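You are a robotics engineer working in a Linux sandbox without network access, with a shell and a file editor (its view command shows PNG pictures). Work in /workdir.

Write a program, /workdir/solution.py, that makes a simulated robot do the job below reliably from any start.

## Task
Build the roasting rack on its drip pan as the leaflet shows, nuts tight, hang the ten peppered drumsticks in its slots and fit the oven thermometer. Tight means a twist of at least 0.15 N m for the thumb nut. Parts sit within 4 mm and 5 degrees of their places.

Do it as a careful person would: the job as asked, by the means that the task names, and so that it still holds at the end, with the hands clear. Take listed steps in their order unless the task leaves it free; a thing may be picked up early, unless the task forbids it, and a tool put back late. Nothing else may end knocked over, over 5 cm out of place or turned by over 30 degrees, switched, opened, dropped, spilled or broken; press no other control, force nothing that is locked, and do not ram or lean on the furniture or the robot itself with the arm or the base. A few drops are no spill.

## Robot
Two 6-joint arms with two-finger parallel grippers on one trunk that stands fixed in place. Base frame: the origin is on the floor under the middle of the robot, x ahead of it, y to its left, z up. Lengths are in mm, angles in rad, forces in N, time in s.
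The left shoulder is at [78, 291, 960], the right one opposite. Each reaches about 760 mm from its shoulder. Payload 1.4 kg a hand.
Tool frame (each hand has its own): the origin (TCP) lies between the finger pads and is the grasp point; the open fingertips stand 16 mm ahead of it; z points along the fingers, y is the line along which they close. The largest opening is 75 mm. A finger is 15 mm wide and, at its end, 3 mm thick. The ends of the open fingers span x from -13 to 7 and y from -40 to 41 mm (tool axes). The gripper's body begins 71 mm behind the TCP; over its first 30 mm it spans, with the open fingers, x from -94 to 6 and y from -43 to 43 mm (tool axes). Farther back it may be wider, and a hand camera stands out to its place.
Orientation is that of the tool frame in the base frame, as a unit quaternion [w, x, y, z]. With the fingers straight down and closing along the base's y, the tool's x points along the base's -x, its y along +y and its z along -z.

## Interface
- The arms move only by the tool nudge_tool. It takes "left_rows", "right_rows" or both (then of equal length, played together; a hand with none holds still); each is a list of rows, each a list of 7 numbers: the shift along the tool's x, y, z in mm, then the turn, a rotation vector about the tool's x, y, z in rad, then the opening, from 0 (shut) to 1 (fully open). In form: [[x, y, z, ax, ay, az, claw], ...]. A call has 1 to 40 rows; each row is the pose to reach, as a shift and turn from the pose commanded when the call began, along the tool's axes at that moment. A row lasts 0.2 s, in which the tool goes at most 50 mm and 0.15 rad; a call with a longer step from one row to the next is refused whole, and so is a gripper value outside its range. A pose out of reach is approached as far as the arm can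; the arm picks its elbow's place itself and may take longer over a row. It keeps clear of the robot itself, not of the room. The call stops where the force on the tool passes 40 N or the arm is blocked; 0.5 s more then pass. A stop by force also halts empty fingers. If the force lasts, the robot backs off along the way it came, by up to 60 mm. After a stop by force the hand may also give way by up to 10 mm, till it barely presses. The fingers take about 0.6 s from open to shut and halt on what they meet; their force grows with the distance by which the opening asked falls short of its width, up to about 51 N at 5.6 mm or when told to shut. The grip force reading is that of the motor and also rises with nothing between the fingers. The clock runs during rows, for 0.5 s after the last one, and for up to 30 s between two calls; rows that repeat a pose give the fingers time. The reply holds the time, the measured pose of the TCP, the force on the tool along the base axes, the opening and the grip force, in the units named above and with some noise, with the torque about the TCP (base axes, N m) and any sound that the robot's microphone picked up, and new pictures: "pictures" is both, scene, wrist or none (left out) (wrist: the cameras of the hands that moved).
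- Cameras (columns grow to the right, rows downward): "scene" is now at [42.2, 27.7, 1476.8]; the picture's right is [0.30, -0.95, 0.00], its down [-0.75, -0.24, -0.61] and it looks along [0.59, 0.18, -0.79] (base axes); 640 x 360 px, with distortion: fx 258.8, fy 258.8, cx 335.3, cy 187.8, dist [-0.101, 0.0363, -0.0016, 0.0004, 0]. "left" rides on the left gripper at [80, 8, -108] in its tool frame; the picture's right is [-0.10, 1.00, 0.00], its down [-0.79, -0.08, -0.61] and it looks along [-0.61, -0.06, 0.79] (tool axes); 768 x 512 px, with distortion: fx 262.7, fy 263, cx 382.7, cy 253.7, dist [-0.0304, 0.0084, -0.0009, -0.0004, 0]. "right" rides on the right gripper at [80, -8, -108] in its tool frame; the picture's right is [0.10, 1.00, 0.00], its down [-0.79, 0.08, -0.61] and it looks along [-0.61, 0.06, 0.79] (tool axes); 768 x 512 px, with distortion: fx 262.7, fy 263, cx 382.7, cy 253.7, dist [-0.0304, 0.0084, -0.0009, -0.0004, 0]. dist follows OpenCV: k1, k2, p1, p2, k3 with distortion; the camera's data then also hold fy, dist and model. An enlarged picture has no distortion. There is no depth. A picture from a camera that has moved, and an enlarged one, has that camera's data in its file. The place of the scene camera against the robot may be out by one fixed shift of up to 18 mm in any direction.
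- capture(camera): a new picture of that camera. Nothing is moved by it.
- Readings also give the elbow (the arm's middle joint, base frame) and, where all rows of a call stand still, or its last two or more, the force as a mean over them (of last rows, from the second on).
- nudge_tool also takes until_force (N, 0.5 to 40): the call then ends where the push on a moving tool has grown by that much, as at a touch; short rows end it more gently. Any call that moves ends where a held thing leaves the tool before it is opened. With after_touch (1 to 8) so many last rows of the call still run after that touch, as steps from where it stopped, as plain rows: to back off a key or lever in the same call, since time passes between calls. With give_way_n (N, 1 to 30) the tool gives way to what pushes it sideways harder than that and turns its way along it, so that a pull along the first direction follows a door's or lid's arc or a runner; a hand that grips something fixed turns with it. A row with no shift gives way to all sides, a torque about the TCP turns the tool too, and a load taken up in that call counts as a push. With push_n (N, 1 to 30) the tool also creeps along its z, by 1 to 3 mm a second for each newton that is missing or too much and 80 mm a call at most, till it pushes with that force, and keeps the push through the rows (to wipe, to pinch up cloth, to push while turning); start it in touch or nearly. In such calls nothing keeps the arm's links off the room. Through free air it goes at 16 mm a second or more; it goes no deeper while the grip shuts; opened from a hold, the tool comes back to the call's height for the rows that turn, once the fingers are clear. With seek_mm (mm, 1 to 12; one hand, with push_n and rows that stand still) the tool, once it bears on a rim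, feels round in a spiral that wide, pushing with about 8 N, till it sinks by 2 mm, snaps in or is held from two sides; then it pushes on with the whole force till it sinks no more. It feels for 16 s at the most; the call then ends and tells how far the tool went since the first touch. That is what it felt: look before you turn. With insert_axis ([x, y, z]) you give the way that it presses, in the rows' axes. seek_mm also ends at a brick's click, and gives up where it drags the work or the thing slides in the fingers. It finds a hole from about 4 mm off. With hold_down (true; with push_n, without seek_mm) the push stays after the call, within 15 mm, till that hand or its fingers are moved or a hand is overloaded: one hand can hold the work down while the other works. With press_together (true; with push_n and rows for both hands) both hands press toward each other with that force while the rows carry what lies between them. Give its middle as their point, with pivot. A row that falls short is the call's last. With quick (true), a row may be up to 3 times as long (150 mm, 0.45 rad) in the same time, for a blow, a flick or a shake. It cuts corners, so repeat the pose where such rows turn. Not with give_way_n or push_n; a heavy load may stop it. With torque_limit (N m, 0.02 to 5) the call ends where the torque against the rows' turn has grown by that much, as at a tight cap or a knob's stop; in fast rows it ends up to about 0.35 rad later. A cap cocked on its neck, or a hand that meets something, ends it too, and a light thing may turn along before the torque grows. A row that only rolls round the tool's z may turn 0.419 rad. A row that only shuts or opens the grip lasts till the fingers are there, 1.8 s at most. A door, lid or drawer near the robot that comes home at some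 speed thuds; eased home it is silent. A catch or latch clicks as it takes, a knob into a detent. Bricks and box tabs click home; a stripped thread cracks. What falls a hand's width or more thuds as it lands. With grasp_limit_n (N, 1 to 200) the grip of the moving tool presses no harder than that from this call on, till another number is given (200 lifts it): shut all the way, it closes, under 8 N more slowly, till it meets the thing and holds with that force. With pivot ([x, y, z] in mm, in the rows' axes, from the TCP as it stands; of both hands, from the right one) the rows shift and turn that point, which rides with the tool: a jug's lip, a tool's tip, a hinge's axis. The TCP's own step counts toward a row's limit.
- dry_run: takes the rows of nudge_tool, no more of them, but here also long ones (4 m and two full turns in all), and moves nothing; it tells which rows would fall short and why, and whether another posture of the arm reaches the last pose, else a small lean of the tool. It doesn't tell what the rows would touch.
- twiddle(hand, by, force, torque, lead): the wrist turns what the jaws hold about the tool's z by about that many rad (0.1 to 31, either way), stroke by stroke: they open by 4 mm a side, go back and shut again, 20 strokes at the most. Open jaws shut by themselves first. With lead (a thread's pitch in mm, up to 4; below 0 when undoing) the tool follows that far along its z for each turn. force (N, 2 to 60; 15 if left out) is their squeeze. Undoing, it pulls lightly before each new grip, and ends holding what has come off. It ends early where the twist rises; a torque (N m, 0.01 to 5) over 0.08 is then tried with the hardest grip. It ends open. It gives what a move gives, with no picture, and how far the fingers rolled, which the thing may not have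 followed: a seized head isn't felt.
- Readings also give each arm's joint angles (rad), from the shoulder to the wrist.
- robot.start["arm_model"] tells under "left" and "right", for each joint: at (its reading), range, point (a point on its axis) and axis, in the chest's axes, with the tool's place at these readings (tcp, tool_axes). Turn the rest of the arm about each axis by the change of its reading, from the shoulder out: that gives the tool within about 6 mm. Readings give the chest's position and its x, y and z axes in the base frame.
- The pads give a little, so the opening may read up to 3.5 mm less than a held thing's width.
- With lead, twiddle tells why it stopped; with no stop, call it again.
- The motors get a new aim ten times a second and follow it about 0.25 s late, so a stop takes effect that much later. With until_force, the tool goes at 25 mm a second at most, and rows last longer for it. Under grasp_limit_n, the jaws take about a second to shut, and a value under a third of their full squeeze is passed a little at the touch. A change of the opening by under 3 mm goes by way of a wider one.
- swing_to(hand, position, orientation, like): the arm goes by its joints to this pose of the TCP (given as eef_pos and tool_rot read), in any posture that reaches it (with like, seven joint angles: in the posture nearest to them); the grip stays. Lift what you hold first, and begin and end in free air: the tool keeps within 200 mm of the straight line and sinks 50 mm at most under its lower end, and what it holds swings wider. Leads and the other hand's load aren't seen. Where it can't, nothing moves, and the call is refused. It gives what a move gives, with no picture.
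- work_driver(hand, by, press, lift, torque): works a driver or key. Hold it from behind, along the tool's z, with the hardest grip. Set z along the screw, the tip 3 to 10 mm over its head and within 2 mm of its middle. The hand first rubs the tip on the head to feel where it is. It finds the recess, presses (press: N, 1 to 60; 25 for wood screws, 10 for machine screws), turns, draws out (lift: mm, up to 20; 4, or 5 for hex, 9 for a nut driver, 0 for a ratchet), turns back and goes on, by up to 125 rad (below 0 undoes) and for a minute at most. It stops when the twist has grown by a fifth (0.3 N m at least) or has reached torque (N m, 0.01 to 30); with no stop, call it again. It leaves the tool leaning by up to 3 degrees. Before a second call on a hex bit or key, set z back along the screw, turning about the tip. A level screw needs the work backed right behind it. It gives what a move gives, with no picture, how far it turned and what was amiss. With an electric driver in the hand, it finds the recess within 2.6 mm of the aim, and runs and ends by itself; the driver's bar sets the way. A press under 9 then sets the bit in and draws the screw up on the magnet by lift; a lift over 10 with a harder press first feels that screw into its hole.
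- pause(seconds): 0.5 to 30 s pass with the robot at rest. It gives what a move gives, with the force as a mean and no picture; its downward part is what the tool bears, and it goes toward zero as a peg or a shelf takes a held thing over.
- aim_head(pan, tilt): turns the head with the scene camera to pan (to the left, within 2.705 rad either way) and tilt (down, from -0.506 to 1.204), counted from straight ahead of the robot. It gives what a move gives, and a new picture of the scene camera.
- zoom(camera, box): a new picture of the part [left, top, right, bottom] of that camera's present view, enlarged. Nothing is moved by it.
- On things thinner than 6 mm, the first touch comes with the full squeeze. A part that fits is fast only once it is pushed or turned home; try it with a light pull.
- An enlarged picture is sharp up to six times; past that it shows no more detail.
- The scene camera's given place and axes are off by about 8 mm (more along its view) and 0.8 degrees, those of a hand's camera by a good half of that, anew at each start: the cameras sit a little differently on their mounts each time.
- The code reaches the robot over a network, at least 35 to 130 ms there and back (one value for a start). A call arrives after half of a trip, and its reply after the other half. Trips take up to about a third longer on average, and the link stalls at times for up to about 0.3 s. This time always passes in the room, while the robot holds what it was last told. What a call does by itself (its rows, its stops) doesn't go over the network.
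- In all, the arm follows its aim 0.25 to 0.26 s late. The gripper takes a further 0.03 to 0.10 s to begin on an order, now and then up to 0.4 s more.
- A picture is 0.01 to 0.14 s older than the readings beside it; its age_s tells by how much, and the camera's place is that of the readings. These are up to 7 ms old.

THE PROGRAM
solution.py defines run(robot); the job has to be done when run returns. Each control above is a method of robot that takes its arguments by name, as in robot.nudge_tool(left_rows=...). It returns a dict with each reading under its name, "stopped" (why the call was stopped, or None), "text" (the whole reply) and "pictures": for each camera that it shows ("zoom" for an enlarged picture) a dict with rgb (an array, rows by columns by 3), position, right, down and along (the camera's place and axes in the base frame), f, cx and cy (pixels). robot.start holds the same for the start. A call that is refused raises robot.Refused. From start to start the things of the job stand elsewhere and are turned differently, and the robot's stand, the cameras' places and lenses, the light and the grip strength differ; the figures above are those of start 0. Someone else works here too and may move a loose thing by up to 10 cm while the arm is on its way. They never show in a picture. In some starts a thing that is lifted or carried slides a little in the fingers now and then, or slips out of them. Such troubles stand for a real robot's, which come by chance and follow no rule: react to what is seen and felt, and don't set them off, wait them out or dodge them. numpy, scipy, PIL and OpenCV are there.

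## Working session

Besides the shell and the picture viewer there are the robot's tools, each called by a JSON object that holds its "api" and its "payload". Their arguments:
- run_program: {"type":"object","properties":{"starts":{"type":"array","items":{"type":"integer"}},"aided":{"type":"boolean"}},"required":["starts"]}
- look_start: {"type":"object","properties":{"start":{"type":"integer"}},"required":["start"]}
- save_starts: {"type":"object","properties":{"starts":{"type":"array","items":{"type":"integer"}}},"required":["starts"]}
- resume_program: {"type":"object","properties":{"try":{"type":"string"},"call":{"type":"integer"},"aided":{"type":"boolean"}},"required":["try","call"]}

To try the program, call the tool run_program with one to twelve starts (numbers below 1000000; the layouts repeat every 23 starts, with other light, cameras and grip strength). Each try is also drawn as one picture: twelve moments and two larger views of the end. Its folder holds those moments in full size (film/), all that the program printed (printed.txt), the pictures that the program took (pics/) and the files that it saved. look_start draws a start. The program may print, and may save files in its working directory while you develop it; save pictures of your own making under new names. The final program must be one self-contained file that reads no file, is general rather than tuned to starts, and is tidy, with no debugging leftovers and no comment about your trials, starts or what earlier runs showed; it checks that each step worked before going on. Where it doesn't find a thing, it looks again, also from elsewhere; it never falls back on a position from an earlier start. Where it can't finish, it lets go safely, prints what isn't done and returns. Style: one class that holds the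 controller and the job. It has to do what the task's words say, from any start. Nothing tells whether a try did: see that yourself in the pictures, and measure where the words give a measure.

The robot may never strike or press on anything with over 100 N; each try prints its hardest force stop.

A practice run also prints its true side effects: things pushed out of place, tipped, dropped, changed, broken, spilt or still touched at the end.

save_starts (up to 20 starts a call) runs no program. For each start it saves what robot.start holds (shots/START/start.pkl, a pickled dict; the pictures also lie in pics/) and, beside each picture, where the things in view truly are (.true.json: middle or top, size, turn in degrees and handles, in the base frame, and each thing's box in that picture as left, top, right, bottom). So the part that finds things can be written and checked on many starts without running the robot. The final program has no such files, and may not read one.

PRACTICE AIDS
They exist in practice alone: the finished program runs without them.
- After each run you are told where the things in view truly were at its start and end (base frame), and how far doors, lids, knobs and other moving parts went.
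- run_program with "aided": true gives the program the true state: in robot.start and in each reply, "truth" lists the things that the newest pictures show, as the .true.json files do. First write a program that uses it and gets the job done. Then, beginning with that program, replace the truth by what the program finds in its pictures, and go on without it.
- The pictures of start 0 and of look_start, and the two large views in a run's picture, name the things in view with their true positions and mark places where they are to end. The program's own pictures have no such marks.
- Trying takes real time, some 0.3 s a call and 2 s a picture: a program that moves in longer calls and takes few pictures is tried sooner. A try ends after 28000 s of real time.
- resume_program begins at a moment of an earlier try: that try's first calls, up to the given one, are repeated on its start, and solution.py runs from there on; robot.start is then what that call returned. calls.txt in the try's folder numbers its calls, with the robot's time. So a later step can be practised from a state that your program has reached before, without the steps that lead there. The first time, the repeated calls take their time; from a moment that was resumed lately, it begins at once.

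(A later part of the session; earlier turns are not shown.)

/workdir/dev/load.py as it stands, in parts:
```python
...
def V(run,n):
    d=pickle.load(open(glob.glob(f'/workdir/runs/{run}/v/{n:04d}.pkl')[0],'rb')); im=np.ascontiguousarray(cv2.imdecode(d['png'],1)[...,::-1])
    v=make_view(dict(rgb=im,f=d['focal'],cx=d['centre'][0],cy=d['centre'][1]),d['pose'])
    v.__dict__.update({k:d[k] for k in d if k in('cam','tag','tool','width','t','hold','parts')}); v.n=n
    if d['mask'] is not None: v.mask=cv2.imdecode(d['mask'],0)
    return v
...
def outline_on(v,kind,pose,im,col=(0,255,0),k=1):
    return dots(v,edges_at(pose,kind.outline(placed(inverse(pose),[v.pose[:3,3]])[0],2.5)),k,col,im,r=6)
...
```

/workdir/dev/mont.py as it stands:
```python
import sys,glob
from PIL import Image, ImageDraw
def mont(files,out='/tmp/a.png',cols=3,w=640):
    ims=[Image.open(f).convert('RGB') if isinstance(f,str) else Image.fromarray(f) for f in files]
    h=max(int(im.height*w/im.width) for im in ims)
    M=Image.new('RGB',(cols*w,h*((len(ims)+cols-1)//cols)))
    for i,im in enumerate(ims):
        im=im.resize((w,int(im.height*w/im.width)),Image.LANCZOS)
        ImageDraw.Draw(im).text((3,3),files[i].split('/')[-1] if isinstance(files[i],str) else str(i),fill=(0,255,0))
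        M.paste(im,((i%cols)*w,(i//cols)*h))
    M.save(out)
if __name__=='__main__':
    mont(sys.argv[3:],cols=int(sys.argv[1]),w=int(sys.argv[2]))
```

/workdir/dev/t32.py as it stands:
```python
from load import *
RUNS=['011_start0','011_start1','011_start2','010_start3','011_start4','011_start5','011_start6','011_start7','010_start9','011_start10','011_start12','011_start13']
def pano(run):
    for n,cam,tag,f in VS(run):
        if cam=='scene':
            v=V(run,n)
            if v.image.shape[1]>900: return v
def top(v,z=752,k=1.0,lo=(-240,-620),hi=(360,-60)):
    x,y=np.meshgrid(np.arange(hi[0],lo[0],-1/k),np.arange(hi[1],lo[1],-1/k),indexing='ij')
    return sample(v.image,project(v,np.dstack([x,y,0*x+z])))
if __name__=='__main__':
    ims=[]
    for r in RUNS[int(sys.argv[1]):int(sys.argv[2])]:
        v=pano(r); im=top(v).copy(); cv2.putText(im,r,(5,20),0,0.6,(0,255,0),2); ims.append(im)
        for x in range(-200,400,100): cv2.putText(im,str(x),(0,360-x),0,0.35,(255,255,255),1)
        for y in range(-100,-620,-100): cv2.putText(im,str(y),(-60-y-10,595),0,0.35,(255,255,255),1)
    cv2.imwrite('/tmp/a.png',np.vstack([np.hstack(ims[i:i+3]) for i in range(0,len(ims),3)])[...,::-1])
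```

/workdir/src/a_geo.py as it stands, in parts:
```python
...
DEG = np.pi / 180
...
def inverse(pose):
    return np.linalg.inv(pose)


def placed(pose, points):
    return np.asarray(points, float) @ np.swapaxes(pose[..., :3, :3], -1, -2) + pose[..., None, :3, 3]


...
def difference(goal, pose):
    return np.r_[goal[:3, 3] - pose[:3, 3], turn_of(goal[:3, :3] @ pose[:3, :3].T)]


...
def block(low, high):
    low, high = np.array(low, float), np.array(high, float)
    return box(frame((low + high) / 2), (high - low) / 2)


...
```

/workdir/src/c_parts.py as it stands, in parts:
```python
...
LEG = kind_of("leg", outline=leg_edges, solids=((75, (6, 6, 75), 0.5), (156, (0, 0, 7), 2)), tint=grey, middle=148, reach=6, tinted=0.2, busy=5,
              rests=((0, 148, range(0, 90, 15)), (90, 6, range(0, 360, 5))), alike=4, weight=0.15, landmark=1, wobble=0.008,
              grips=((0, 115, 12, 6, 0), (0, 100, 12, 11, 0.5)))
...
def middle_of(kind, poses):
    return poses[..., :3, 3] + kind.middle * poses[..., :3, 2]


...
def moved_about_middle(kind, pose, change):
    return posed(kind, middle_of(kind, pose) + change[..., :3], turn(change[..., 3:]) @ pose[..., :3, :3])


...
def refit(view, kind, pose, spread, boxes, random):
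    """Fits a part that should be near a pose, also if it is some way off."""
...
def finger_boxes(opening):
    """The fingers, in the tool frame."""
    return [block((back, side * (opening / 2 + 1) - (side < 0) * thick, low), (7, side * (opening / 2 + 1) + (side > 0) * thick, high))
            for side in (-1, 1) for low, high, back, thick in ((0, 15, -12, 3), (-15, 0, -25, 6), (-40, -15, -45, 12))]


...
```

View /workdir/start0/pics/000_scene.png

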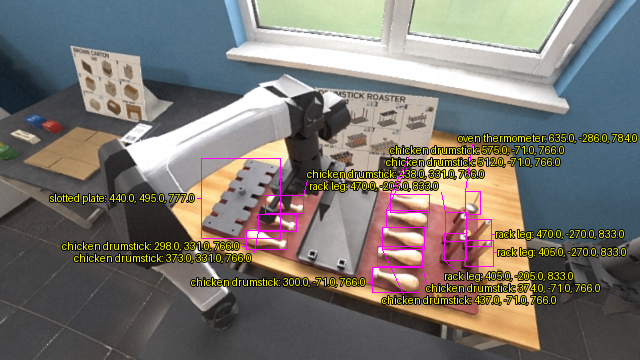

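```bash
cd /workdir; ls runs pics | head -80; cat dev/x4.py; cat runs/013_start1/log.txt | tail -120 | cut -c1-200
```

```text
pics:

runs:
002_start1
003_start0
004_start0
005_start0
005_start1
006_start0
006_start1
006_start2
006_start3
007_start1
007_start10
007_start16
007_start18
007_start5
007_start7
008_start1
009_start1
010_start1
010_start10
010_start12
010_start3
010_start4
010_start5
010_start6
010_start7
010_start9
011_start0
011_start1
011_start10
011_start12
011_start13
011_start2
011_start4
011_start5
011_start6
011_start7
012_start1
013_start1
def screw_test(s,goal,mode):
    h='right'; a=s.arms[h]
    holds=NUT.holds; keep=holds.costs.copy(); holds.costs=np.where(holds.tools[:,2,2]<-0.999,keep,np.inf)
    s.forget([p for p in s.known(NUT) if p.pose[2,2]<0.9 or p.score<0.5])
    h,tool=s.bring(NUT,goal,lambda p:()); holds.costs=keep; a=s.arms[h]
    tool=s.carrying(h,goal,tool); s.travel(h,shifted(tool,30*UP)); s.check_hold(h)
    top=TOP[0]
    tool=s.carrying(h,goal,tool); above=shifted(tool,(top+4)*UP); s.slide(h,above,step=5); s.settle(h,above,0.7,[a.hold[:3,3]],6,0.3)
    def see(tag):
        s.tag=tag; v=s.picture(h); s.enlarged(h,v,goal[:3,3]+np.vstack([np.eye(3),-np.eye(3)])*22+12*UP); s.rep(h,tag); s.say('    nut',s.held(h)[:3,3]-goal[:3,3])
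    see('above')
    s.lower(h,shifted(tool,top*UP),7); see('pressed')
    s.stir(h,shifted(tool,(top-7)*UP),2.5); see('stirred')
    s.checkpoint('on')
    if mode==0:
        for k in range(7):
            r=s.call('twiddle',hand=h,by=[3.2,6.3,12.6,12.6,25,25,12][k],lead=1.0,torque=0.2,force=15); a.in_step=False; see('tw%d'%k)
    else:
        base=tool[:3,:3]; q=s.joints(h); base=base@spin(2,-q[5])
        def at(roll,z): return frame(goal[:3,3]*[1,1,0]+z*UP,base@spin(2,roll))
        for k in range(16):
            if k:
                s.set_jaws(h,38); s.slide(h,at(-1.6,zn),step=40); s.settle(h,at(-1.6,zn),1.5); s.set_jaws(h,0,15); see('regrip%d'%k) if k%3==1 else None
            r0=-1.6 if k else q[5]; z=s.tool(h)[2,3]
            s.follow(h,s.solve(h,np.array([at(r,z-3) for r in np.arange(r0,1.65,0.14)])),learn=False); s.rep(h,'stroke%d'%k); zn=s.tool(h)[2,3]
        s.set_jaws(h,38); see('end')
    a.part=None; s.slide(h,shifted(s.tool(h),60*UP))
TOP=[13]
def drum_test(s,forces):
    h='right'; a=s.arms[h]
    ds=sorted([p for p in s.known(DRUMSTICK) if p.pose[1,3]<0],key=lambda p:p.pose[0,3])
    for part,force in zip(ds,forces):
        for _ in range(3):
            home=part.pose; K=placed(part.pose,[(0,0,8)])[0]; yaw=np.arctan2(home[1,2],home[0,2])
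            tool=frame(K,pointing(yaw,10*DEG))@frame((0,0,-8))
            move=Record(hand=h,tool=tool,height=8,width=28,end=tool,place=home,final=True,cost=0)
            if s.pick_up(part,move,force): break
        s.say('FORCE',force,'w',a.grip_width)
        def see(tag):
            s.tag=tag; s.survey(); s.rep(h,tag); T=s.tool(h)[:3,3]; s.say('    ',min(s.true('drum'),key=lambda t:np.linalg.norm(np.subtract(t[0],T))))
        for dz,dy in ((40,-15),(35,-30),(40,-30)):
            s.slide(h,shifted(s.tool(h),(0,dy,dz)),step=10)
        see('rest'); v=s.picture(h); s.enlarged(h,v,s.tool(h)[:3,3]+np.vstack([np.eye(3),-np.eye(3)])*40-25*UP)
        for dz,dy in ((-45,0),(-25,35),(-35,25),(-42,15)):
            s.slide(h,shifted(s.tool(h),(0,dy,dz)),step=10)
        s.set_jaws(h,50); a.part=None; part.pose=home
        s.slide(h,shifted(s.tool(h),(0,0,100)))
def body_test(s):
    h='right'; a=s.arms[h]; out=[]
    for q0 in ([0.5,0.3,1.6,1.0,0,0],[-0.2,0.3,1.6,1.0,0,0],[1.0,0.3,1.6,1.0,0,0]):
        q0=np.array(q0); s.travel(h,q0); q0=joints_for(shifted(a.command,-SHOULDER[h])); n=0
        while n<220:
            r=s.random.uniform
            T=frame((r(150,300),r(-480,100),r(755,940)),pointing(r(-1.8,1.8),r(-0.6,0.8))@spin(0,r(-0.3,0.3)))
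            q=joints_for(shifted(T,-SHOULDER[h]))
            if joint_margin(q)<0.08 or abs(q[0]-q0[0])>0.6: continue
            qs=q0+(q-q0)*(np.linspace(0,1,41)[1:,None]**0.5); rel=inverse(a.command)@shifted(link_frames(qs)[-1],SHOULDER[h]); n+=1
            try: t=s.robot.dry_run(right_rows=np.c_[rel[:,:3,3],turn_of(rel[:,:3,:3]),np.ones(40)].tolist())['text']
            except s.robot.Refused as e: t='REFUSED '+str(e)
            out.append((qs,t))
    pickle.dump(out,open('body.pkl','wb'))
def experiment(s):
    n=s.layout(); mode={4:'N0',2:'N1',9:'N1',0:'B',13:'D'}.get(n,'L')
    s.get_ready(); s.say('site',s.site[:3,3],n,mode); s.checkpoint('ready')
    if mode=='L':
        for c in CORNERS: s.fit_leg(c); s.survey(); s.say(s.true('leg'))
        s.checkpoint('legs'); s.fit_plate(); s.survey(); s.say(s.true('plate')); s.checkpoint('plate')
        s.overview((NUT,THERMOMETER)); screw_test(s,frame((-143,-45,PLATE_TOP)),n%2)
    elif mode[0]=='N':
        leg=min(s.known(LEG),key=lambda p:p.pose[0,3]-p.pose[1,3]); h='right'
        s.travel(h,frame(leg.pose[:3,3]+205*UP,pointing(0,0))); s.close_look(h,leg); TOP[0]=16
        screw_test(s,frame(placed(leg.pose,[(0,0,150)])[0]),int(mode[1]))
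    elif mode=='B': body_test(s)
    else: drum_test(s,(3,4.5,6,7.5))
[210 344s]   lower -0.6 [  2.8  -2.1 906.4] F [ 0.  -0.1  4. ]
[213 348s] [([2.2, -2.1, 919.0], -90.0, 0)]
[214 349s] CHECKPOINT plate 214
[223 355s] stock nut [  81.2 -337.4  759.7] t2 y-13 0.68 [ 135.3 -315.3  759.7] t2 y-44 0.67 [ -19.9 -474.8  750. ] t4 y-113 0.58 [ -86.5 -493.2  750. ] t4 y-98 0.55
[223 355s] stock thermometer [ 200.7 -374.6  761.9] t90 y4 0.42
[223 355s] [([2.2, -2.1, 919.0], -90.0, 0)] [([144.3, -46.7, 837.0], -90.0, 0), ([-141.7, -47.5, 837.0], 0.0, 0), ([144.1, 43.3, 837.0], 91.0, 0), ([-141.9, 42.5, 837.0], -1.0, 0)]
[223 355s] PICK right nut [ -86.5 -493.2  750. ] t4 y-98 h 10.0 q [-36.  39. 108.  35.  -3.  57.] -> [-143.  -45.  912.] t0 [ 43.  22.  91.  68.   0. 103.] 4.3
[225 366s]   look right UNMATCHED
[226 366s]   close True [ -86.1 -495.9  746.2] t4 y-114
[228 370s]   settle right 0 0.54
[230 372s]   picked True right [ -87.2 -495.6  793.4] lead [ -5. -15. -16.  15.  -7.   7.] F [ 0.1  0.5 -3.5] T [-6. -7.  8.] w 22.1
[232 377s]   look right 216 0.62 [-1.3 -0.8 -0.1] [-0.2  0.2 -0. ]
[233 377s]   hold 51 0.73 [-0.5  0.6  0.9] [-0.  -0.8 -0. ]
[236 380s]   settle right 2 0.65
[237 382s]   lower -6.3 [-141.9  -45.5  913.7] F [ 1.  -0.1  2.1]
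[238 383s]   lower -0.5 [-141.5  -43.4  911. ] F [-0.4  1.5  5. ]
[241 386s] CHECKPOINT on 241
[242 386s]   look right 203 0.61 [-1.4 -0.3 -0.6] [-0.1  0.3  0. ]
[243 386s]    nut 39 0.56 [0.7 0.  4.9] [ 4.  -2.7]
[246 395s]   settle right 1 0.87
[247 398s] grip 10 right [-144.1  -44.3  930.7] off [-1.1  0.7 -3.2] [-0.1  0.3  0.4] lead [ 2. 11. -4.  2. -5. -1.] F [0.9 0.1 2. ] T [2. 2. 2.] w 23.1
[248 401s]   half right [-145.7  -45.7  930.3] off [-2.7 -0.7 -3.6] [-0.5  0.8  0.1] lead [ -7.   9. -15.   3.  15.   7.] F [-0.3  2.6  0.2] T [-12.   4.   4.] w 23.1
[249 404s]   end  right [-144.5  -45.5  929.9] off [-1.5 -0.5 -4. ] [-0.5  0.5  0.4] lead [ -7. -22.   3.  -9.   9.  13.] F [-1.4  0.1 -3. ] T [ 9.  7. 13.] w 23.1
[250 405s]   open right [-143.1  -44.9  932.1] off [-0.1  0.1 -1.8] [-0.   0.1  0.1] lead [ -5. -15.   2.  -4.  10.   8.] F [3.7 3.8 0.6] T [0. 6. 7.] w 40.3
[251 405s]   look right 259 0.72 [ 0.7 -1.   0.1] [-0.2 -0.1 -0.2]
[252 405s]    nut 36 0.51 [-0.   0.4  5.2] [ 4.6 -1. ]
[254 412s]   settle right 0 1.19
[255 414s] grip 10 right [-144.3  -43.5  933.9] off [-1.3  1.5 -0.2] [0.5 0.1 0.6] lead [ 1. -7. -6.  3. -2.  3.] F [ 1.4  1.  -0.1] T [-1.  1.  3.] w 23.4
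[256 417s]   half right [-143.3  -45.6  932.9] off [-0.3 -0.6 -1.2] [-0.1 -0.   0.1] lead [ -6.  17. -16.  10.   7.   9.] F [-4.4 -4.9  0.7] T [-1.  9. 13.] w 23.4
[257 420s]   end  right [-142.6  -46.7  932.8] off [ 0.4 -1.7 -1.4] [-0.1  0.3 -0. ] lead [ -2. -13.   2.  -7.  -3.  13.] F [5.  6.3 2.4] T [-23.  -1.  13.] w 23.4
[258 422s]   open right [-143.7  -46.2  932.6] off [-0.7 -1.2 -1.6] [-0.3  0.4  0.4] lead [ -4. -16.   5. -11.  -5.  15.] F [-0.5  0.6  0.4] T [ 2. -2. -1.] w 40.3
[259 422s]   look right 249 0.71 [0.5 0.1 0.3] [ 0.  -0.1 -0.1]
[260 422s]    nut 41 0.59 [-0.2  0.4  4.8] [ 4.7 -1. ]
[262 429s]   settle right 0 0.33
[263 431s] grip 10 right [-144.2  -44.3  933.8] off [-1.2  0.7 -0. ] [0.4 0.1 0.2] lead [ 3. -7. -4.  1. -0. -2.] F [1.8 3.2 0.2] T [-1.  3. -4.] w 23.4
[264 434s]   half right [-143.8  -45.1  932.7] off [-0.8 -0.1 -1. ] [-0.1  0.   0.2] lead [ -7.  17. -14.   8.   8.  10.] F [-5.3 -5.8 -0.2] T [ 0. -2.  9.] w 23.4
[265 437s]   end  right [-142.3  -45.8  932.7] off [ 0.7 -0.8 -1.1] [0.  0.3 0.2] lead [ -2. -15.   5.  -7.  -1.  17.] F [4.8 4.3 1.1] T [-2. -1.  9.] w 23.4
[266 439s]   open right [-143.7  -44.9  932.4] off [-0.7  0.1 -1.4] [-0.   0.5  0.5] lead [ -4. -17.   7.  -9.   0.  18.] F [-0.6  0.9  0.1] T [ 0. -2. -1.] w 39.5
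[267 439s]   look right 246 0.70 [ 0.2 -0.1 -0.1] [-0.  -0.  -0.1]
[268 439s]    nut 40 0.57 [-0.2  0.4  4.1] [ 4.4 -1.1]
[270 446s]   settle right 0 1.09
[271 449s] grip 10 right [-142.5  -45.4  933.2] off [ 0.5 -0.4  0.1] [-0.2 -0.3 -0.2] lead [  3. -12.   1.  -3.   3.  -8.] F [ 0.3  0.1 -0.1] T [-1.  1. -2.] w 23.1
[272 452s]   half right [-145.   -46.6  932.1] off [-2.  -1.6 -1. ] [-0.3  0.5  0.2] lead [ -5.  17. -16.   2.  -1.  11.] F [-9.  -8.9 -0.1] T [ -1. -13.   9.] w 23.1
[273 455s]   end  right [-144.   -44.3  932. ] off [-1.   0.7 -1.1] [-0.1  0.2  0.5] lead [ -7. -15.   5.  -6.  10.  14.] F [3.7 4.2 2. ] T [-6.  1.  9.] w 23.4
[274 457s]   open right [-145.2  -43.8  931.5] off [-2.2  1.2 -1.6] [-0.1  0.4  0.7] lead [-10. -16.   5.  -7.  10.  15.] F [ 0.2 -0.5 -0.2] T [-1.  2.  0.] w 40.3
[275 457s]   look right 231 0.66 [ 0.4 -0.6 -0.1] [-0.1 -0.1 -0.1]
[276 457s]    nut 40 0.57 [0.1 0.7 3.3] [ 4.1 -1.5]
[278 464s]   settle right 0 1.15
[279 466s] grip 10 right [-143.5  -44.   933. ] off [-0.5  1.   0.7] [0.2 0.2 0. ] lead [  4. -11.   5.  -4.   1.  -4.] F [2.8 3.5 1.6] T [ 2. -2.  1.] w 23.4
[280 469s]   half right [-142.8  -44.8  931.9] off [ 0.2  0.2 -0.4] [-0.2 -0.1  0.4] lead [-7. 12. -5.  3.  4. 12.] F [0.6 1.9 1.2] T [-5.  9.  3.] w 23.4
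[281 472s]   end  right [-142.5  -46.4  931.4] off [ 0.5 -1.4 -0.9] [-0.3 -0.1 -0.1] lead [ -4. -10.   0.  -4.  -8.   7.] F [2.4 3.2 0.9] T [ 0. -2. 11.] w 23.4
[282 474s]   open right [-143.2  -45.8  931. ] off [-0.2 -0.8 -1.3] [-0.4 -0.1  0.2] lead [ -6. -12.   2.  -5.  -9.   9.] F [ 0.5 -0.9 -0.4] T [0. 2. 3.] w 40.3
[283 474s]   look right 239 0.68 [-0.1  0.2  0.1] [0.1 0.  0. ]
[284 474s]    nut 41 0.59 [-0.2  0.4  3.2] [ 4.1 -1. ]
[288 483s]   settle right 2 0.53
[289 485s] grip 10 right [-142.4  -45.3  932.4] off [ 0.6 -0.3  0.2] [-0.1  0.1  0.1] lead [-4. 13. -9.  5.  8. -4.] F [-2.3 -2.8 -0.6] T [ 4.  0. -3.] w 23.4
[290 489s]   half right [-144.5  -46.   931.2] off [-1.5 -1.  -1. ] [-0.6  0.2  0.4] lead [-8. 12. -7. -2.  5. 11.] F [-0.5  1.2  1.5] T [ 1. -9. 13.] w 23.4
[291 492s]   end  right [-143.4  -44.7  930.9] off [-0.4  0.3 -1.3] [-0.1  0.5  0.7] lead [ -5. -20.  11. -10.   2.  20.] F [6.4 7.3 2.3] T [-3.  6.  4.] w 23.4
[292 494s]   open right [-144.5  -43.9  930.4] off [-1.5  1.1 -1.8] [-0.1  0.6  0.8] lead [ -7. -22.  12. -11.   2.  19.] F [-0.1  0.3 -0.4] T [0. 0. 0.] w 39.5
[293 494s]   look right 234 0.67 [ 0.1 -0.   0. ] [-0. -0. -0.]
[294 494s]    nut 39 0.56 [-0.   0.6  2.4] [ 3.4 -2. ]
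[297 502s]   settle right 1 0.47
[298 503s] grip 10 right [-143.2  -44.1  931.5] off [-0.2  0.9  0.1] [ 0.2 -0.1  0.5] lead [ 2. -9. -0.  0. -2. -1.] F [1.2 0.  0.4] T [-3. -7. -2.] w 23.4
[299 507s]   half right [-143.6  -45.3  930.6] off [-0.6 -0.3 -0.7] [-0.3  0.   0.4] lead [-8. 12. -7.  1.  4. 11.] F [0.9 1.8 0.8] T [ 3. 12. 12.] w 23.4
[300 510s]   end  right [-143.3  -45.1  930.2] off [-0.3 -0.1 -1.2] [-0.   0.2  0.3] lead [ -5. -15.   5.  -6.  -1.  13.] F [ 1.6  2.2 -0.2] T [ 0. -3. 10.] w 23.4
[301 511s]   open right [-142.   -45.9  930.1] off [ 1.  -0.9 -1.3] [0.1 0.2 0.1] lead [ -2. -14.   3.  -4.   0.  15.] F [4.1 4.3 0.6] T [-6.  2.  8.] w 40.3
[302 511s]   look right 215 0.61 [-0.9  0.4 -0.1] [0.1 0.1 0.3]
[303 511s]    nut 39 0.56 [0.2 0.3 2.1] [ 4.8 -2.1]
[305 518s]   settle right 0 0.36
[306 520s] grip 10 right [-144.   -45.   930.7] off [-1.  -0.  -0.4] [ 0.  -0.2  0.1] lead [ 1. -8. -6.  2.  5. -7.] F [ 0.7  0.8 -0.1] T [-1.  3. -5.] w 23.4
[307 523s]   half right [-144.6  -46.   930.2] off [-1.6 -1.  -0.9] [-0.4  0.2  0.3] lead [ -7.  15. -12.   1.  -3.  11.] F [-0.9 -1.1 -0.5] T [-2.  3. 11.] w 23.4
[308 526s]   end  right [-144.4  -44.5  929.9] off [-1.4  0.5 -1.2] [0.  0.5 0.2] lead [ -6. -18.   8. -12.   3.  11.] F [5.  5.6 1.5] T [-9.  8. 10.] w 23.1
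[309 528s]   open right [-145.8  -44.2  929.6] off [-2.8  0.8 -1.5] [-0.   0.5  0.5] lead [ -9. -16.   4. -10.   3.  13.] F [-0.2 -0.3 -0.2] T [ 2. -1.  2.] w 40.3
[310 528s]   look right 211 0.61 [ 0.8 -0.4  0.1] [-0.1 -0.1 -0.2]
[311 528s]    nut 38 0.54 [0.1 0.6 1.3] [ 3.6 -1.7]
[314 536s]   settle right 1 1.07
[315 538s] grip 10 right [-142.9  -44.9  931.3] off [0.1 0.1 1. ] [ 0.1 -0.3 -0. ] lead [  3. -10.   4.  -5.   5.   6.] F [0.9 1.4 0.3] T [-8.  3.  1.] w 23.4
[316 541s]   half right [-144.2  -45.6  930.1] off [-1.2 -0.6 -0.2] [-0.   0.2  0.2] lead [ -6.  18. -13.   4.  -0.  10.] F [-5.7 -3.1 -0.1] T [-2. -3.  6.] w 23.4
[317 545s]   end  right [-141.9  -46.5  929.6] off [ 1.1 -1.5 -0.7] [ 0.  -0.4  0.1] lead [-3. -7. -1. -1.  2. 12.] F [7.6 7.  2.5] T [-6. 18. 12.] w 21.8
[318 546s]   open right [-143.3  -46.   929.3] off [-0.3 -1.  -1. ] [-0.2 -0.3  0.4] lead [-6. -9.  2. -5.  2. 13.] F [ 0.2 -0.1  0.1] T [0. 2. 0.] w 39.8
[319 546s]   look right 228 0.66 [ 0.2 -0.2  0. ] [-0.  -0.  -0.1]
[320 546s]    nut 40 0.57 [-0.2  0.8  1. ] [ 3.9 -1.9]
[322 554s]   settle right 0 1.04
[323 556s] grip 10 right [-145.3  -43.1  929.2] off [-2.3  1.9 -0.8] [ 0.2 -0.   0.2] lead [ -1. -11.   1.  -1.  -1.  -7.] F [2.9 2.6 0. ] T [ 0. -3. -4.] w 21.8
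[324 559s]   half right [-142.6  -45.4  928.4] off [ 0.4 -0.4 -1.6] [-0.3 -0.1  0.3] lead [-6. 12. -9.  5.  3. 12.] F [-1.1 -1.8 -0.1] T [2. 3. 9.] w 21.8
[325 562s]   end  right [-142.3  -46.1  927.8] off [ 0.7 -1.1 -2.3] [-0.3 -0.2  0.1] lead [ -5. -14.   3.  -4.  -7.   9.] F [4.4 3.2 0.6] T [-5.  2. 12.] w 21.8
[326 564s]   open right [-142.9  -46.1  927.5] off [ 0.1 -1.1 -2.5] [-0.4 -0.   0.3] lead [ -5. -16.   5.  -6.  -6.  13.] F [-1.  -0.3 -0.1] T [ 0.  0. -3.] w 39.8
[327 564s]   look right 234 0.68 [-0.3  0.3  0. ] [0.1 0.1 0.1]
[328 564s]    nut 41 0.59 [0.  0.6 0.6] [ 4.2 -1.5]
[330 571s]   settle right 0 0.45
[331 573s] grip 15 right [-143.8  -44.4  929.3] off [-0.8  0.6 -0.3] [0.2 0.1 0.2] lead [  3. -12.   3.  -4.   2.  -4.] F [1.6 2.9 0.6] T [-1.  0. -6.] w 21.8
[332 576s]   half right [-144.1  -45.9  928.6] off [-1.1 -0.9 -1.1] [-0.3  0.1  0.2] lead [ -7.  16. -14.   4.   5.   9.] F [-1.2 -0.7  0.1] T [4. 5. 9.] w 21.8
[333 579s]   end  right [-143.3  -45.   927.9] off [-0.3 -0.  -1.8] [-0.4  0.4  0.4] lead [ -6. -22.  16. -16.  -0.  14.] F [3.8 3.5 1. ] T [-1.  0. 10.] w 21.8
[334 580s]   open right [-144.2  -44.8  927.7] off [-1.2  0.2 -2. ] [-0.4  0.3  0.7] lead [ -9. -21.  13. -14.  -2.  16.] F [-1.8 -0.8 -0.6] T [ 0.  0. -3.] w 39.8
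[335 580s]   look right 224 0.66 [-0.   0.  -0.1] [-0.  0. -0.]
[336 580s]    nut 38 0.54 [-0.1  0.7  0.2] [ 3.7 -2.1]
[338 587s]   settle right 0 0.65
[339 589s] grip 20 right [-143.6  -44.9  928.4] off [-0.6  0.1 -0.8] [-0.   0.3  0.1] lead [  4. -14.   5.  -7.   4.  -2.] F [0.9 1.5 0.8] T [ 0.  1. -7.] w 21.8
[340 593s]   half right [-144.4  -45.   927.4] off [-1.4 -0.  -1.9] [-0.3  0.1  0.2] lead [ -9.  14. -13.   6.   5.   8.] F [-4.4 -4.  -0.2] T [8. 3. 7.] w 21.8
[341 596s]   end  right [-144.2  -44.8  926.8] off [-1.2  0.2 -2.4] [-0.2  0.4  0.3] lead [ -7. -19.   8. -10.   2.  11.] F [-0.6  0.8  0.5] T [-2.  0.  7.] w 21.8
[342 597s]   open right [-143.1  -45.6  927.6] off [-0.1 -0.6 -1.6] [ 0.2 -0.   0. ] lead [ -4. -10.  -1.  -1.   2.  10.] F [4.3 3.9 0.7] T [-8.  5.  9.] w 39.8
[343 597s]   look right 236 0.69 [-0.5 -0.  -0.3] [-0.   0.1  0.1]
[344 597s]    nut 39 0.56 [-0.1  0.5 -0.4] [ 4.3 -1.2]
[347 605s]   settle right 1 1.08
[348 606s] grip 30 right [-143.8  -44.6  929.3] off [-0.8  0.4  0.3] [-0.1  0.1  0.5] lead [  2.  14.  -9. -11.   8.   0.] F [-2.3 -4.4  0.4] T [ 7. -1.  0.] w 21.6
[349 610s]   half right [-141.1  -42.2  928.2] off [ 1.9  2.8 -0.8] [ 0.5 -0.4  0.2] lead [-6. 11. -2. 12.  8. 10.] F [-2.4 -0.4  0.8] T [-7.  1.  6.] w 21.6
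[350 613s]   ! nudge_tool stopped in row 10 (right hand): the held thing left the tool; the commanded pose is now the measured one ['stopped in row 10 (right hand): the held thing left the tool; the c
[350 613s]   end  right [-126.9  -47.   928.1] off [16.1 -2.  -0.9] [-0.5 -3.5 35.6] lead [0. 0. 0. 0. 0. 0.] F [-6.  -6.5 -3.7] T [ 7. -6. -5.] w 0.0
[352 614s]   open right [-126.1  -47.3  928.1] off [16.9 -2.3 -0.9] [-0.5 -3.5 35.3] lead [ 1. -1.  1. -0. -0. -3.] F [ 0.2 -0.6 -1.1] T [-4. -1. -4.] w 40.0
[353 614s]   look right 235 0.65 [ 1.4 -1.4  0.4] [-0.2 -0.2 -0.3]
[354 614s]    nut 41 0.59 [ 0.2 -0.2 -1.6] [3.9 0.6]
[356 623s]   settle right 1 0.94
[357 624s] grip 50 right [-142.7  -45.9  928.3] off [ 0.3 -0.9 -0.7] [ 0.  -0.   0.1] lead [ -3. -12.   1.  -2.  -1.  -4.] F [ 0.2  1.3 -0.2] T [-8. -7. -1.] w 22.1
[358 627s]   ! nudge_tool stopped in row 13 (right hand): the held thing left the tool; the commanded pose is now the measured one ['stopped in row 13 (right hand): the held thing left the tool; the c
[358 627s]   half right [-130.8  -32.9  926.6] off [12.2 12.1 -2.4] [ 3.1 -2.4  8.3] lead [0. 0. 0. 0. 0. 0.] F [ 2.   1.8 -0.2] T [ 7. -7. -7.] w 0.0
[360 631s]   end  right [-127.   -43.   926.9] off [16.   2.  -2.1] [ 0.6 -3.3 -1.2] lead [  2. -15.   8.  42. -24.  -1.] F [8.9 6.3 1.3] T [-12.   5.   5.] w 0.0
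[361 632s]   open right [-118.3  -34.8  929.5] off [24.7 10.2  0.5] [ 2.4 -5.1 -1.9] lead [  2. -17.  18.  78. -24. -13.] F [ 5.2  3.3 -1.1] T [-7.  1.  4.] w 39.8
[362 632s]   look right UNMATCHED
[363 632s]    nut 31 0.55 [-6.4 -3.3  4.5] [ 1.1 -8.5]
[363 632s] END real 749 cpu 21
```

```bash
cd /workdir; grep -A3 -E "FORCE|rest" runs/011_start13/log.txt | cut -c1-200 | head -40; cat dev/t33.py dev/t34.py dev/t23.py dev/ed.py; grep -h "  ! " runs/*/log.txt | cut -c1-330 | sed 's/^\[[^]]*\]//' | sort | uniq | head -30
```

```text
[49 103s] FORCE 3 w 26.2
[53 109s] rest right [-141.8 -223.9  916.1] lead [ -2. -12. -23.  17.  -8.  -3.] F [ 1.9  2.5 -2. ] T [ 0. -9. -6.] w 26.2
[53 109s]      ([-145.2, -232.5, 851.0], 89.0, 11)
[61 120s] PICK right drumstick [ -63.5 -233.   768.3] t93 y94 h 8 q [ 28.  41.  96.  39.  -9. -65.] -> [ -69. -153.  764.] t92 [ 28.  41.  96.  39.  -9. -65.] 0.0
[63 122s]   look right 96 0.57 [-0.2  0.   0.6] [-0.   0.   0.1]
--
[71 133s] FORCE 4.5 w 26.6
[75 138s] rest right [ -70.  -223.9  919.6] lead [ -4. -16. -21.  11.  -7.  -8.] F [-6.  -0.9 -6. ] T [ -4. -13.  -8.] w 26.6
[75 138s]      ([-71.3, -224.4, 853.0], 95.0, 4)
[83 150s] PICK right drumstick [  -4.1 -233.2  768.2] t93 y87 h 8 q [ 24.  54.  72.  49.  -9. -63.] -> [  -0. -153.  764.] t93 [ 24.  54.  72.  49.  -9. -63.] 0.0
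[85 152s]   look right 79 0.52 [ 0.1 -0.3 -0.4] [-0.  -0.  -0.1]
--
[93 162s] FORCE 6 w 25.9
[97 168s] rest right [   0.8 -217.6  918.8] lead [ -5. -23. -23.  15.  -8.  -7.] F [-0.4  0.2 -4. ] T [-3. -7. -7.] w 25.9
[97 168s]      ([-3.2, -230.4, 853.0], 85.0, 14)
[105 179s] PICK right drumstick [  73.4 -233.   768.2] t93 y94 h 8 q [ 21.  79.  23.  75. -10. -72.] -> [  68. -153.  764.] t92 [ 21.  79.  23.  75. -10. -72.] 0.0
[105 179s] Traceback (most recent call last):
from t32 import *
import load
def builder(run):
    b=RackBuilder.__new__(RackBuilder); b.random=np.random.default_rng(0); b.parts=[]
    b.obstacles={"leaflet": [block((212, -230, 700), (400, 230, 1010))]}
    return b
ims=[]
for r in RUNS[int(sys.argv[1]):int(sys.argv[2])]:
    v=pano(r); b=builder(r); low, high = (-235, -610), (350, 520); t=time.time()
    for k in (PLATE,DRUMSTICK,LEG,POST): b.take_stock(v,k,b.ground(low,high))
    im=v.image.copy(); txt=[]
    for k,n,col in ((THERMOMETER,3,(0,255,255)),(NUT,6,(0,255,0))):
        fits=search(b.unexplained(v,()),k,b.ground(low,high),k.rests,b.random,n); got=[]
        for f in fits:
            m=middle_of(k,f.pose)
            if all(np.linalg.norm(m-g)>20 for g in got) and len(got)<n:
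                got.append(m); outline_on(v,k,f.pose,im,col); txt.append((m,'%s%.2f/%.2f t%d'%(k.name[0],f.score,f.share,np.arccos(np.clip(f.pose[2,2],-1,1))/DEG),col))
    v.image=im; im=top(v).copy(); cv2.putText(im,r,(5,20),0,0.6,(0,255,0),2); ims.append(im)
    for m,s,col in txt:
        p=(int(np.clip(-60-m[1]-110,0,440)),int(np.clip(360-m[0]+(22 if s[0]=='n' else -22),10,595))); cv2.putText(im,s,p,0,0.42,(0,0,0),3); cv2.putText(im,s,p,0,0.42,col,1)
    print(r,time.time()-t)
cv2.imwrite('/tmp/%s.png'%sys.argv[3],np.vstack([np.hstack(ims[i:i+3]) for i in range(0,len(ims),3)])[...,::-1])
from load import *
import copy
ns=[243,252,260,268,276,284,294,303,311,320,328,336,344,354]
vs=[V('013_start1',n) for n in ns]
for name,prof,rings in (('old',((0, 7), (5, 7), (5, 11.7), (15, 11.7)), ((0, 3.2), (0, 7), (5, 11.7), (15, 11.7), (15, 3.2))),
    ('b',((0, 7), (5, 7), (5, 11.7), (14, 11.7),(15,10.7)), ((0, 3.2), (0, 7), (5, 11.7), (15, 10.7), (15, 3.2))),
    ('c',((0, 7), (5, 7), (5, 11.7), (14, 11.7),(15,11)), ((0, 3.2), (0, 7), (5.5, 11.7), (15, 11), (15, 3.2))),
    ('d',((0, 7), (5, 7), (5, 11.7), (15, 11.7),(16,11)), ((0, 3.2), (0, 7), (5, 11.7), (16, 11), (16, 3.2)))):
    k=copy.copy(NUT); k.outline=turned(prof,rings); out=[]
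    for i,v in enumerate(vs):
        f=fit_part([v],k,frame((-143,-45,907+6.2-0.5*i)),np.diag([0.5,0.5,1.5,0.003,0.003,0.01])**2,(),(5,3,2,2)); out.append((*(f.pose[:3,3]-[-143,-45,907]),f.share))
    out=np.array(out); print(name,out[:,2].round(1),out[:,[0,1,3]].mean(0))
v=vs[-1]; cv2.imwrite('/tmp/a.png',np.hstack([(255*(cv2.resize(x.image[100:480,200:580],None,fx=2,fy=2)/255.)**0.55).astype(np.uint8) for x in (vs[0],v)])[...,::-1])
from load import *
def stitched(views,focal=900):
    base=views[0]; k=focal/base.focal
    cs=np.vstack([(np.array([[0,0],v.image.shape[1::-1]])-v.centre)/v.focal*focal for v in views[1:]])
    lo,hi=cs.min(0),cs.max(0); size=tuple((hi-lo).astype(int)); im=np.zeros((size[1],size[0],3),np.uint8)
    for v in views[1:]:
        s=focal/v.focal; M=np.array([[s,0,-lo[0]-s*v.centre[0]],[0,s,-lo[1]-s*v.centre[1]]])
        cv2.warpAffine(v.image,M,size,im,cv2.INTER_LINEAR,cv2.BORDER_TRANSPARENT)
    return make_view(dict(rgb=im,f=focal,cx=-lo[0],cy=-lo[1]),base.pose)
def show(v,kind,pose,im,col=(0,255,0),k=1):
    return dots(v,edges_at(pose,kind.outline(placed(inverse(pose),[v.pose[:3,3]])[0],2.5)),k,col,im,r=5)
def builder(s):
    b=CP('007_start%d'%s,'ready'); b.parts=[]
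    src=open('/workdir/src/h_job.py').read(); a=src.index('self.obstacles = {'); e=src.index('self.overview(')
    exec(src[a:e].strip(),globals(),{'self':b})
    for a in b.arms.values(): a.part=None
    return b
def desc(p): return '%s t%d'%(middle_of(p.kind,p.pose).round().astype(int),np.arccos(np.clip(p.pose[2,2],-1,1))/DEG)
if __name__=='__main__':
  for s in map(int,sys.argv[1:]):
    b=builder(s); print(s)
    for ns,lo,hi,kinds in ((range(16,19),(-235,0),(230,520),(PLATE,)),(range(6,16),(-235,-610),(350,0),(DRUMSTICK, LEG, POST, NUT, THERMOMETER))):
        v=stitched([V('007_start%d'%s,n) for n in ns])
        for kind in kinds:
            t=time.time(); b.take_stock(v,kind,b.ground(lo,hi))
            print('  ',kind.name,'%.0fs'%(time.time()-t),' '.join(desc(p)+' %.2f/%.2f'%(p.score,p.share) for p in b.known(kind)))
    pickle.dump([(p.kind.name,p.pose) for p in b.parts],open('/tmp/parts%d.pkl'%s,'wb'))
def sub(f,a,b,cnt=1):
    f='/workdir/src/'+f if '/' not in f else f
    s=open(f).read(); assert a in s,(f,a); open(f,'w').write(s.replace(a,b) if cnt==0 else s.replace(a,b,cnt))
def swap(f,start,end,new):
    f='/workdir/src/'+f if '/' not in f else f
    s=open(f).read(); i=s.index(start); j=s.index(end,i+1) if end else len(s); open(f,'w').write(s[:i]+new+s[j:])
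   ! nudge_tool None ["right hand out of reach, approached as far as the arm can: row 18 (row 18: the arm would meet the robot's body; short by 10.0 mm and 0.052 rad)"]
   ! nudge_tool None ['right hand out of reach, approached as far as the arm can: row 1 (row 1: joint 6 at its end (1 is at the shoulder); short by 1.0 mm and 0.14 rad)']
   ! nudge_tool None ['right hand out of reach, approached as far as the arm can: row 1 (row 1: joint 6 at its end (1 is at the shoulder); short by 2.0 mm and 0.14 rad)']
   ! nudge_tool None ['right hand out of reach, approached as far as the arm can: row 1 (row 1: joint 6 at its end (1 is at the shoulder); short by 3.0 mm and 0.14 rad)']
   ! nudge_tool None ['right hand out of reach, approached as far as the arm can: row 1 (row 1: joint 6 at its end (1 is at the shoulder); short by 4.0 mm and 0.122 rad)']
   ! nudge_tool None ['right hand out of reach, approached as far as the arm can: row 1 (row 1: joint 6 at its end (1 is at the shoulder); short by 4.0 mm and 0.14 rad)']
   ! nudge_tool None ['right hand out of reach, approached as far as the arm can: row 1 (row 1: joint 6 at its end (1 is at the shoulder); short by 5.0 mm and 0.122 rad)']
   ! nudge_tool None ['right hand out of reach, approached as far as the arm can: row 1 (row 1: joint 6 at its end (1 is at the shoulder); short by 5.0 mm and 0.14 rad)']
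   ! nudge_tool None ['right hand out of reach, approached as far as the arm can: row 1 (row 1: joint 6 at its end (1 is at the shoulder); short by 6.0 mm and 0.122 rad)']
   ! nudge_tool None ['right hand out of reach, approached as far as the arm can: row 1 (row 1: joint 6 at its end (1 is at the shoulder); short by 6.0 mm and 0.14 rad)']
   ! nudge_tool None ['right hand out of reach, approached as far as the arm can: row 2 (row 2: joint 6 at its end (1 is at the shoulder); short by 1.0 mm and 0.087 rad)']
   ! nudge_tool None ['right hand out of reach, approached as far as the arm can: row 2 (row 2: joint 6 at its end (1 is at the shoulder); short by 1.0 mm and 0.105 rad)']
   ! nudge_tool None ['right hand out of reach, approached as far as the arm can: row 2 (row 2: joint 6 at its end (1 is at the shoulder); short by 11.0 mm and 0.105 rad)']
   ! nudge_tool None ['right hand out of reach, approached as far as the arm can: row 2 (row 2: joint 6 at its end (1 is at the shoulder); short by 2.0 mm and 0.087 rad)']
   ! nudge_tool None ['right hand out of reach, approached as far as the arm can: row 2 (row 2: joint 6 at its end (1 is at the shoulder); short by 2.0 mm and 0.105 rad)']
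   ! nudge_tool None ['right hand out of reach, approached as far as the arm can: row 2 (row 2: joint 6 at its end (1 is at the shoulder); short by 3.0 mm and 0.087 rad)']
   ! nudge_tool None ['right hand out of reach, approached as far as the arm can: row 2 (row 2: joint 6 at its end (1 is at the shoulder); short by 4.0 mm and 0.017 rad)']
   ! nudge_tool None ['right hand out of reach, approached as far as the arm can: row 2 (row 2: joint 6 at its end (1 is at the shoulder); short by 4.0 mm and 0.087 rad)']
   ! nudge_tool None ['right hand out of reach, approached as far as the arm can: row 2 (row 2: joint 6 at its end (1 is at the shoulder); short by 4.0 mm and 0.105 rad)']
   ! nudge_tool None ['right hand out of reach, approached as far as the arm can: row 2 (row 2: joint 6 at its end (1 is at the shoulder); short by 5.0 mm and 0.017 rad)']
   ! nudge_tool None ['right hand out of reach, approached as far as the arm can: row 2 (row 2: joint 6 at its end (1 is at the shoulder); short by 5.0 mm and 0.035 rad)']
   ! nudge_tool None ['right hand out of reach, approached as far as the arm can: row 2 (row 2: joint 6 at its end (1 is at the shoulder); short by 6.0 mm and 0.035 rad)']
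   ! nudge_tool None ['right hand out of reach, approached as far as the arm can: row 3 (row 3: joint 6 at its end (1 is at the shoulder); short by 1.0 mm and 0.052 rad)']
   ! nudge_tool None ['right hand out of reach, approached as far as the arm can: row 3 (row 3: joint 6 at its end (1 is at the shoulder); short by 1.0 mm and 0.07 rad)']
   ! nudge_tool None ['right hand out of reach, approached as far as the arm can: row 3 (row 3: joint 6 at its end (1 is at the shoulder); short by 11.0 mm and 0.087 rad)']
   ! nudge_tool None ['right hand out of reach, approached as far as the arm can: row 3 (row 3: joint 6 at its end (1 is at the shoulder); short by 12.0 mm and 0.07 rad)']
   ! nudge_tool None ['right hand out of reach, approached as far as the arm can: row 3 (row 3: joint 6 at its end (1 is at the shoulder); short by 12.0 mm and 0.087 rad)']
   ! nudge_tool None ['right hand out of reach, approached as far as the arm can: row 3 (row 3: joint 6 at its end (1 is at the shoulder); short by 13.0 mm and 0.07 rad)']
   ! nudge_tool None ['right hand out of reach, approached as far as the arm can: row 3 (row 3: joint 6 at its end (1 is at the shoulder); short by 14.0 mm and 0.07 rad)']
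   ! nudge_tool None ['right hand out of reach, approached as far as the arm can: row 3 (row 3: joint 6 at its end (1 is at the shoulder); short by 14.0 mm and 0.087 rad)']
```

```bash
cd /workdir; cut -c1-190 runs/011_start5/log.txt | grep -v "look " | sed -n 1,75p
```

```text
[15 13s] stock plate [ -0.2 364.5 763.9] t0 y-82 0.72
[15 13s] stock drumstick [ -62.9 -233.7  768.1] t93 y94 0.73 [-140.4 -233.9  768.1] t93 y88 0.72 [-143.7  230.   768.4] t93 y-86 0.70 [-65.  230.1 768.3] t93 y-93 0.69 [  -3.8 -233.4  768.1]
[15 13s] stock leg [  30.6 -401.2  897.8] t0 y-165 0.48 [ -34.  -401.5  897.7] t0 y157 0.47 [  30.3 -336.2  897.9] t0 y-55 0.44 [ -34.3 -336.4  897.9] t0 y-47 0.41
[15 13s] stock post [ 115.9 -367.2  817.8] t0 y109 0.42
[15 13s] stock nut [-141.6 -326.4  759.6] t4 y-31 0.69 [  68.1 -302.7  759.7] t2 y-38 0.69 [ -56.5 -444.   750. ] t2 y137 0.59 [ 206.2 -374.3  744.9] t177 y147 0.56
[15 13s] stock thermometer [-199.8 -575.3  746.8] t179 y-109 0.61
[41 91s] site [484.8 142.2   0. ] 5 L
[42 92s] CHECKPOINT ready 42
[42 92s] PICK right leg [  30.6 -401.2  897.8] t0 y-165 h 115.0 q [  4.  24. 102.  24.   2.   3.] -> [-143.   45.  754.] t0 [ 57.  49.  60.  45. -16. -29.] 7.2
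[45 97s]   close True [  30.2 -400.9  898.3] t0 y176
[47 100s]   settle right 0 1.30
[49 103s]   picked True right [  25.5 -401.   899.6] lead [  3. -24. -16.   8.   6.   2.] F [ 0.3  0.  -4.3] T [  1. -11.   2.] w 11.2
[52 108s]   hold 70 0.84 [-1.  -0.6  0.6] [ 0.3 -0.5 -0.5]
[57 114s]   settle right 4 2.28
[58 115s]   lower -5.4 [-145.8   45.2  773.7] F [0.1 1.1 2.7]
[59 117s]   lower -0.1 [-146.5   45.7  753.9] F [ 8.5 11.9  2.4]
[62 121s] PICK left leg [-143.   45.  902.] t0 y0 h 115.0 q [-30.  -5. 141.   9. -18. -23.] -> [143.  45. 754.] t0 [-14.  51.  61.  29.  -9. -11.] 3.9
[66 132s]   close True [-145.    45.3  901.9] t0 y131
[68 136s]   settle left 0 1.34
[70 139s]   picked True left [-148.8   46.2  908.6] lead [  4. -15. -11.   7.   5.   5.] F [-1.6 -0.3 -4.3] T [-9. -9. 11.] w 11.2
[73 142s]   hold 48 0.65 [ 3.9  0.4 -2.7] [0.3 1.8 0.8]
[78 148s]   settle left 4 12.97
[79 150s]   lower -12.7 [129.9  47.7 766.4] F [ 1.6 -0.9  4.4]
[80 152s]   lower 10.3 [140.4  47.6 764.3] F [-8.6  1.2  6.4]
[81 156s]   stir [147.7  47.5 763.3] F [ 5.5 -3.2  8. ]
[82 158s]   lower 9.0 [150.4  47.2 763. ] F [-4.3  2.4  5.8]
[85 160s]   hold 38 0.73 [ 22.5   0.2 -19.2] [ 0.7 13.3  0.6]
[90 169s]   settle left 4 17.12
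[91 171s]   lower -17.7 [126.9  50.1 761.4] F [-2.  -0.7  3.7]
[92 173s]   lower 5.3 [143.1  50.  759.3] F [-4.4 -0.4  5.7]
[93 178s]   stir [146.7  49.4 758.2] F [-6.9  1.6  4.1]
[94 179s]   lower 4.6 [147.9  49.7 758.6] F [-3.5 -1.3  7. ]
[97 181s]   hold 35 0.70 [  9.2  -1.  -14.9] [-0.1  7.2 -0.7]
[102 189s]   settle left 4 0.71
[103 190s]   lower -1.9 [150.1  44.9 777.2] F [ 0.2 -0.5  1.8]
[104 197s]   stir [148.9  44.9 776.7] F [ 0.7 -0.5 -2. ]
[107 198s]   hold 36 0.77 [-2.2  0.4 -6.7] [0.5 1.8 0.5]
[112 204s]   settle left 4 3.70
[113 206s]   lower -7.9 [144.7  44.8 771.2] F [-5.9  2.1  1.8]
[114 208s]   lower 9.5 [150.2  44.8 763.5] F [-2.8  1.3  7.2]
[115 213s]   stir [153.6  44.6 763.7] F [ 4.1 -0.5 -0.6]
[116 215s]   lower 8.8 [153.2  44.5 762.8] F [-9.5  1.5  3.8]
[119 217s]   hold 27 0.55 [-0.3 -0.3  0.2] [ 0.1  0.  -0.3]
[124 224s]   settle left 4 12.29
[125 225s]   lower -14.5 [131.8  50.3 764.6] F [-3.4 -0.5  3.5]
[126 227s]   lower 9.5 [145.2  49.  763.5] F [-6.5  1.6  8.3]
[127 232s]   stir [151.9  48.4 763.7] F [ 7.9 -3.6 -2. ]
[128 234s]   lower 9.2 [151.4  48.2 763.2] F [-6.8  3.4  3.8]
[129 236s] Traceback (most recent call last):
  File "solution.py", line 1507, in run
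    try: experiment(s)
         ~~~~~~~~~~^^^
  File "solution.py", line 1576, in experiment
    for c in CORNERS: s.fit_leg(c); s.survey(); s.say(s.true('leg'))
                      ~~~~~~~~~^^^
  File "solution.py", line 1404, in fit_leg
    self.mate(hand, goal, tool, SOCKET_TOP - PAN_FLOOR)
    ~~~~~~~~~^^^^^^^^^^^^^^^^^^^^^^^^^^^^^^^^^^^^^^^^^^
  File "solution.py", line 1344, in mate
    raise Trouble("a %s does not go into its place" % arm.part.kind.name)
<run_path>.Trouble: a leg does not go into its place

[129 236s] END real 606 cpu 41
```

```bash
cd /workdir/dev; cat > t35.py <<'E'
from load import *
rs=np.random.default_rng(0); ims=[]
for n,prev in ((73,72),(85,84),(97,96)):
    v=V('011_start5',n); p=V('011_start5',prev); hold=p.hold[1] if n!=73 else V('011_start5',72).hold[1]
    print(n,v.tag,v.focal,np.abs(hold-v.hold[1]).max())
    near=Record(**{**vars(v),'pose':inverse(v.tool)@v.pose,'mask':None})
    if n==73: hold=moved_about_middle(LEG,v.hold[1],-np.r_[3.9,0.4,-2.7,np.array([0.3,1.8,0.8])*DEG]*0); 
    lever = middle_of(LEG, hold) - [0, 0, 8]
    slopes = np.block([[np.eye(3), np.cross(np.eye(3), lever).T], [np.zeros((3, 3)), np.eye(3)]])
    spread = slopes @ np.diag([1.5, 0.7, 1.5, 0.012, 0.04, 0.02]) ** 2 @ slopes.T
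    for k in range(3):
        f=refit(near,LEG,hold,spread,finger_boxes(v.width),rs); d=difference(f.pose,hold); print('  ',f.hits,f.share,d[:3],d[3:]/DEG, 'grip height',placed(inverse(f.pose),[(0,0,6)]))
    im=v.image.copy(); outline_on(near,LEG,hold,im,(255,0,0)); outline_on(near,LEG,f.pose,im); ims.append(im)
cv2.imwrite('/tmp/a.png',np.hstack(ims)[...,::-1])
E
python t35.py
```

```text
73 leg 397.9 3.9386949378253036
   46 0.647887323943662 [ 0.82  0.12 -3.02] [0.54 1.48 0.75] grip height [[  1.42   0.36 114.65]]
   46 0.647887323943662 [ 0.82  0.12 -3.02] [0.54 1.48 0.75] grip height [[  1.42   0.36 114.65]]
   46 0.647887323943662 [ 0.82  0.12 -3.02] [0.54 1.48 0.75] grip height [[  1.42   0.36 114.65]]
85 leg 388.2 22.52801568627325
   40 0.6779661016949152 [ 20.86   0.13 -17.7 ] [ 0.34 12.04  0.23] grip height [[  4.08   0.08 120.45]]
   45 0.7758620689655172 [ 28.43   0.43 -16.74] [-0.37 17.06  0.04] grip height [[ -3.39   0.41 127.32]]
   36 0.6206896551724138 [ 21.77   0.23 -17.37] [ 1.32 10.1   1.05] grip height [[  8.47   0.1  121.17]]
97 leg 331.3 14.922475664472437
   34 0.5964912280701754 [  8.65  -0.96 -14.12] [ 0.01  6.86 -0.53] grip height [[  5.54   0.12 121.59]]
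   34 0.5964912280701754 [  8.65  -0.96 -14.12] [ 0.01  6.86 -0.53] grip height [[  5.54   0.12 121.59]]
   34 0.5964912280701754 [  8.65  -0.96 -14.12] [ 0.01  6.86 -0.53] grip height [[  5.54   0.12 121.59]]
```

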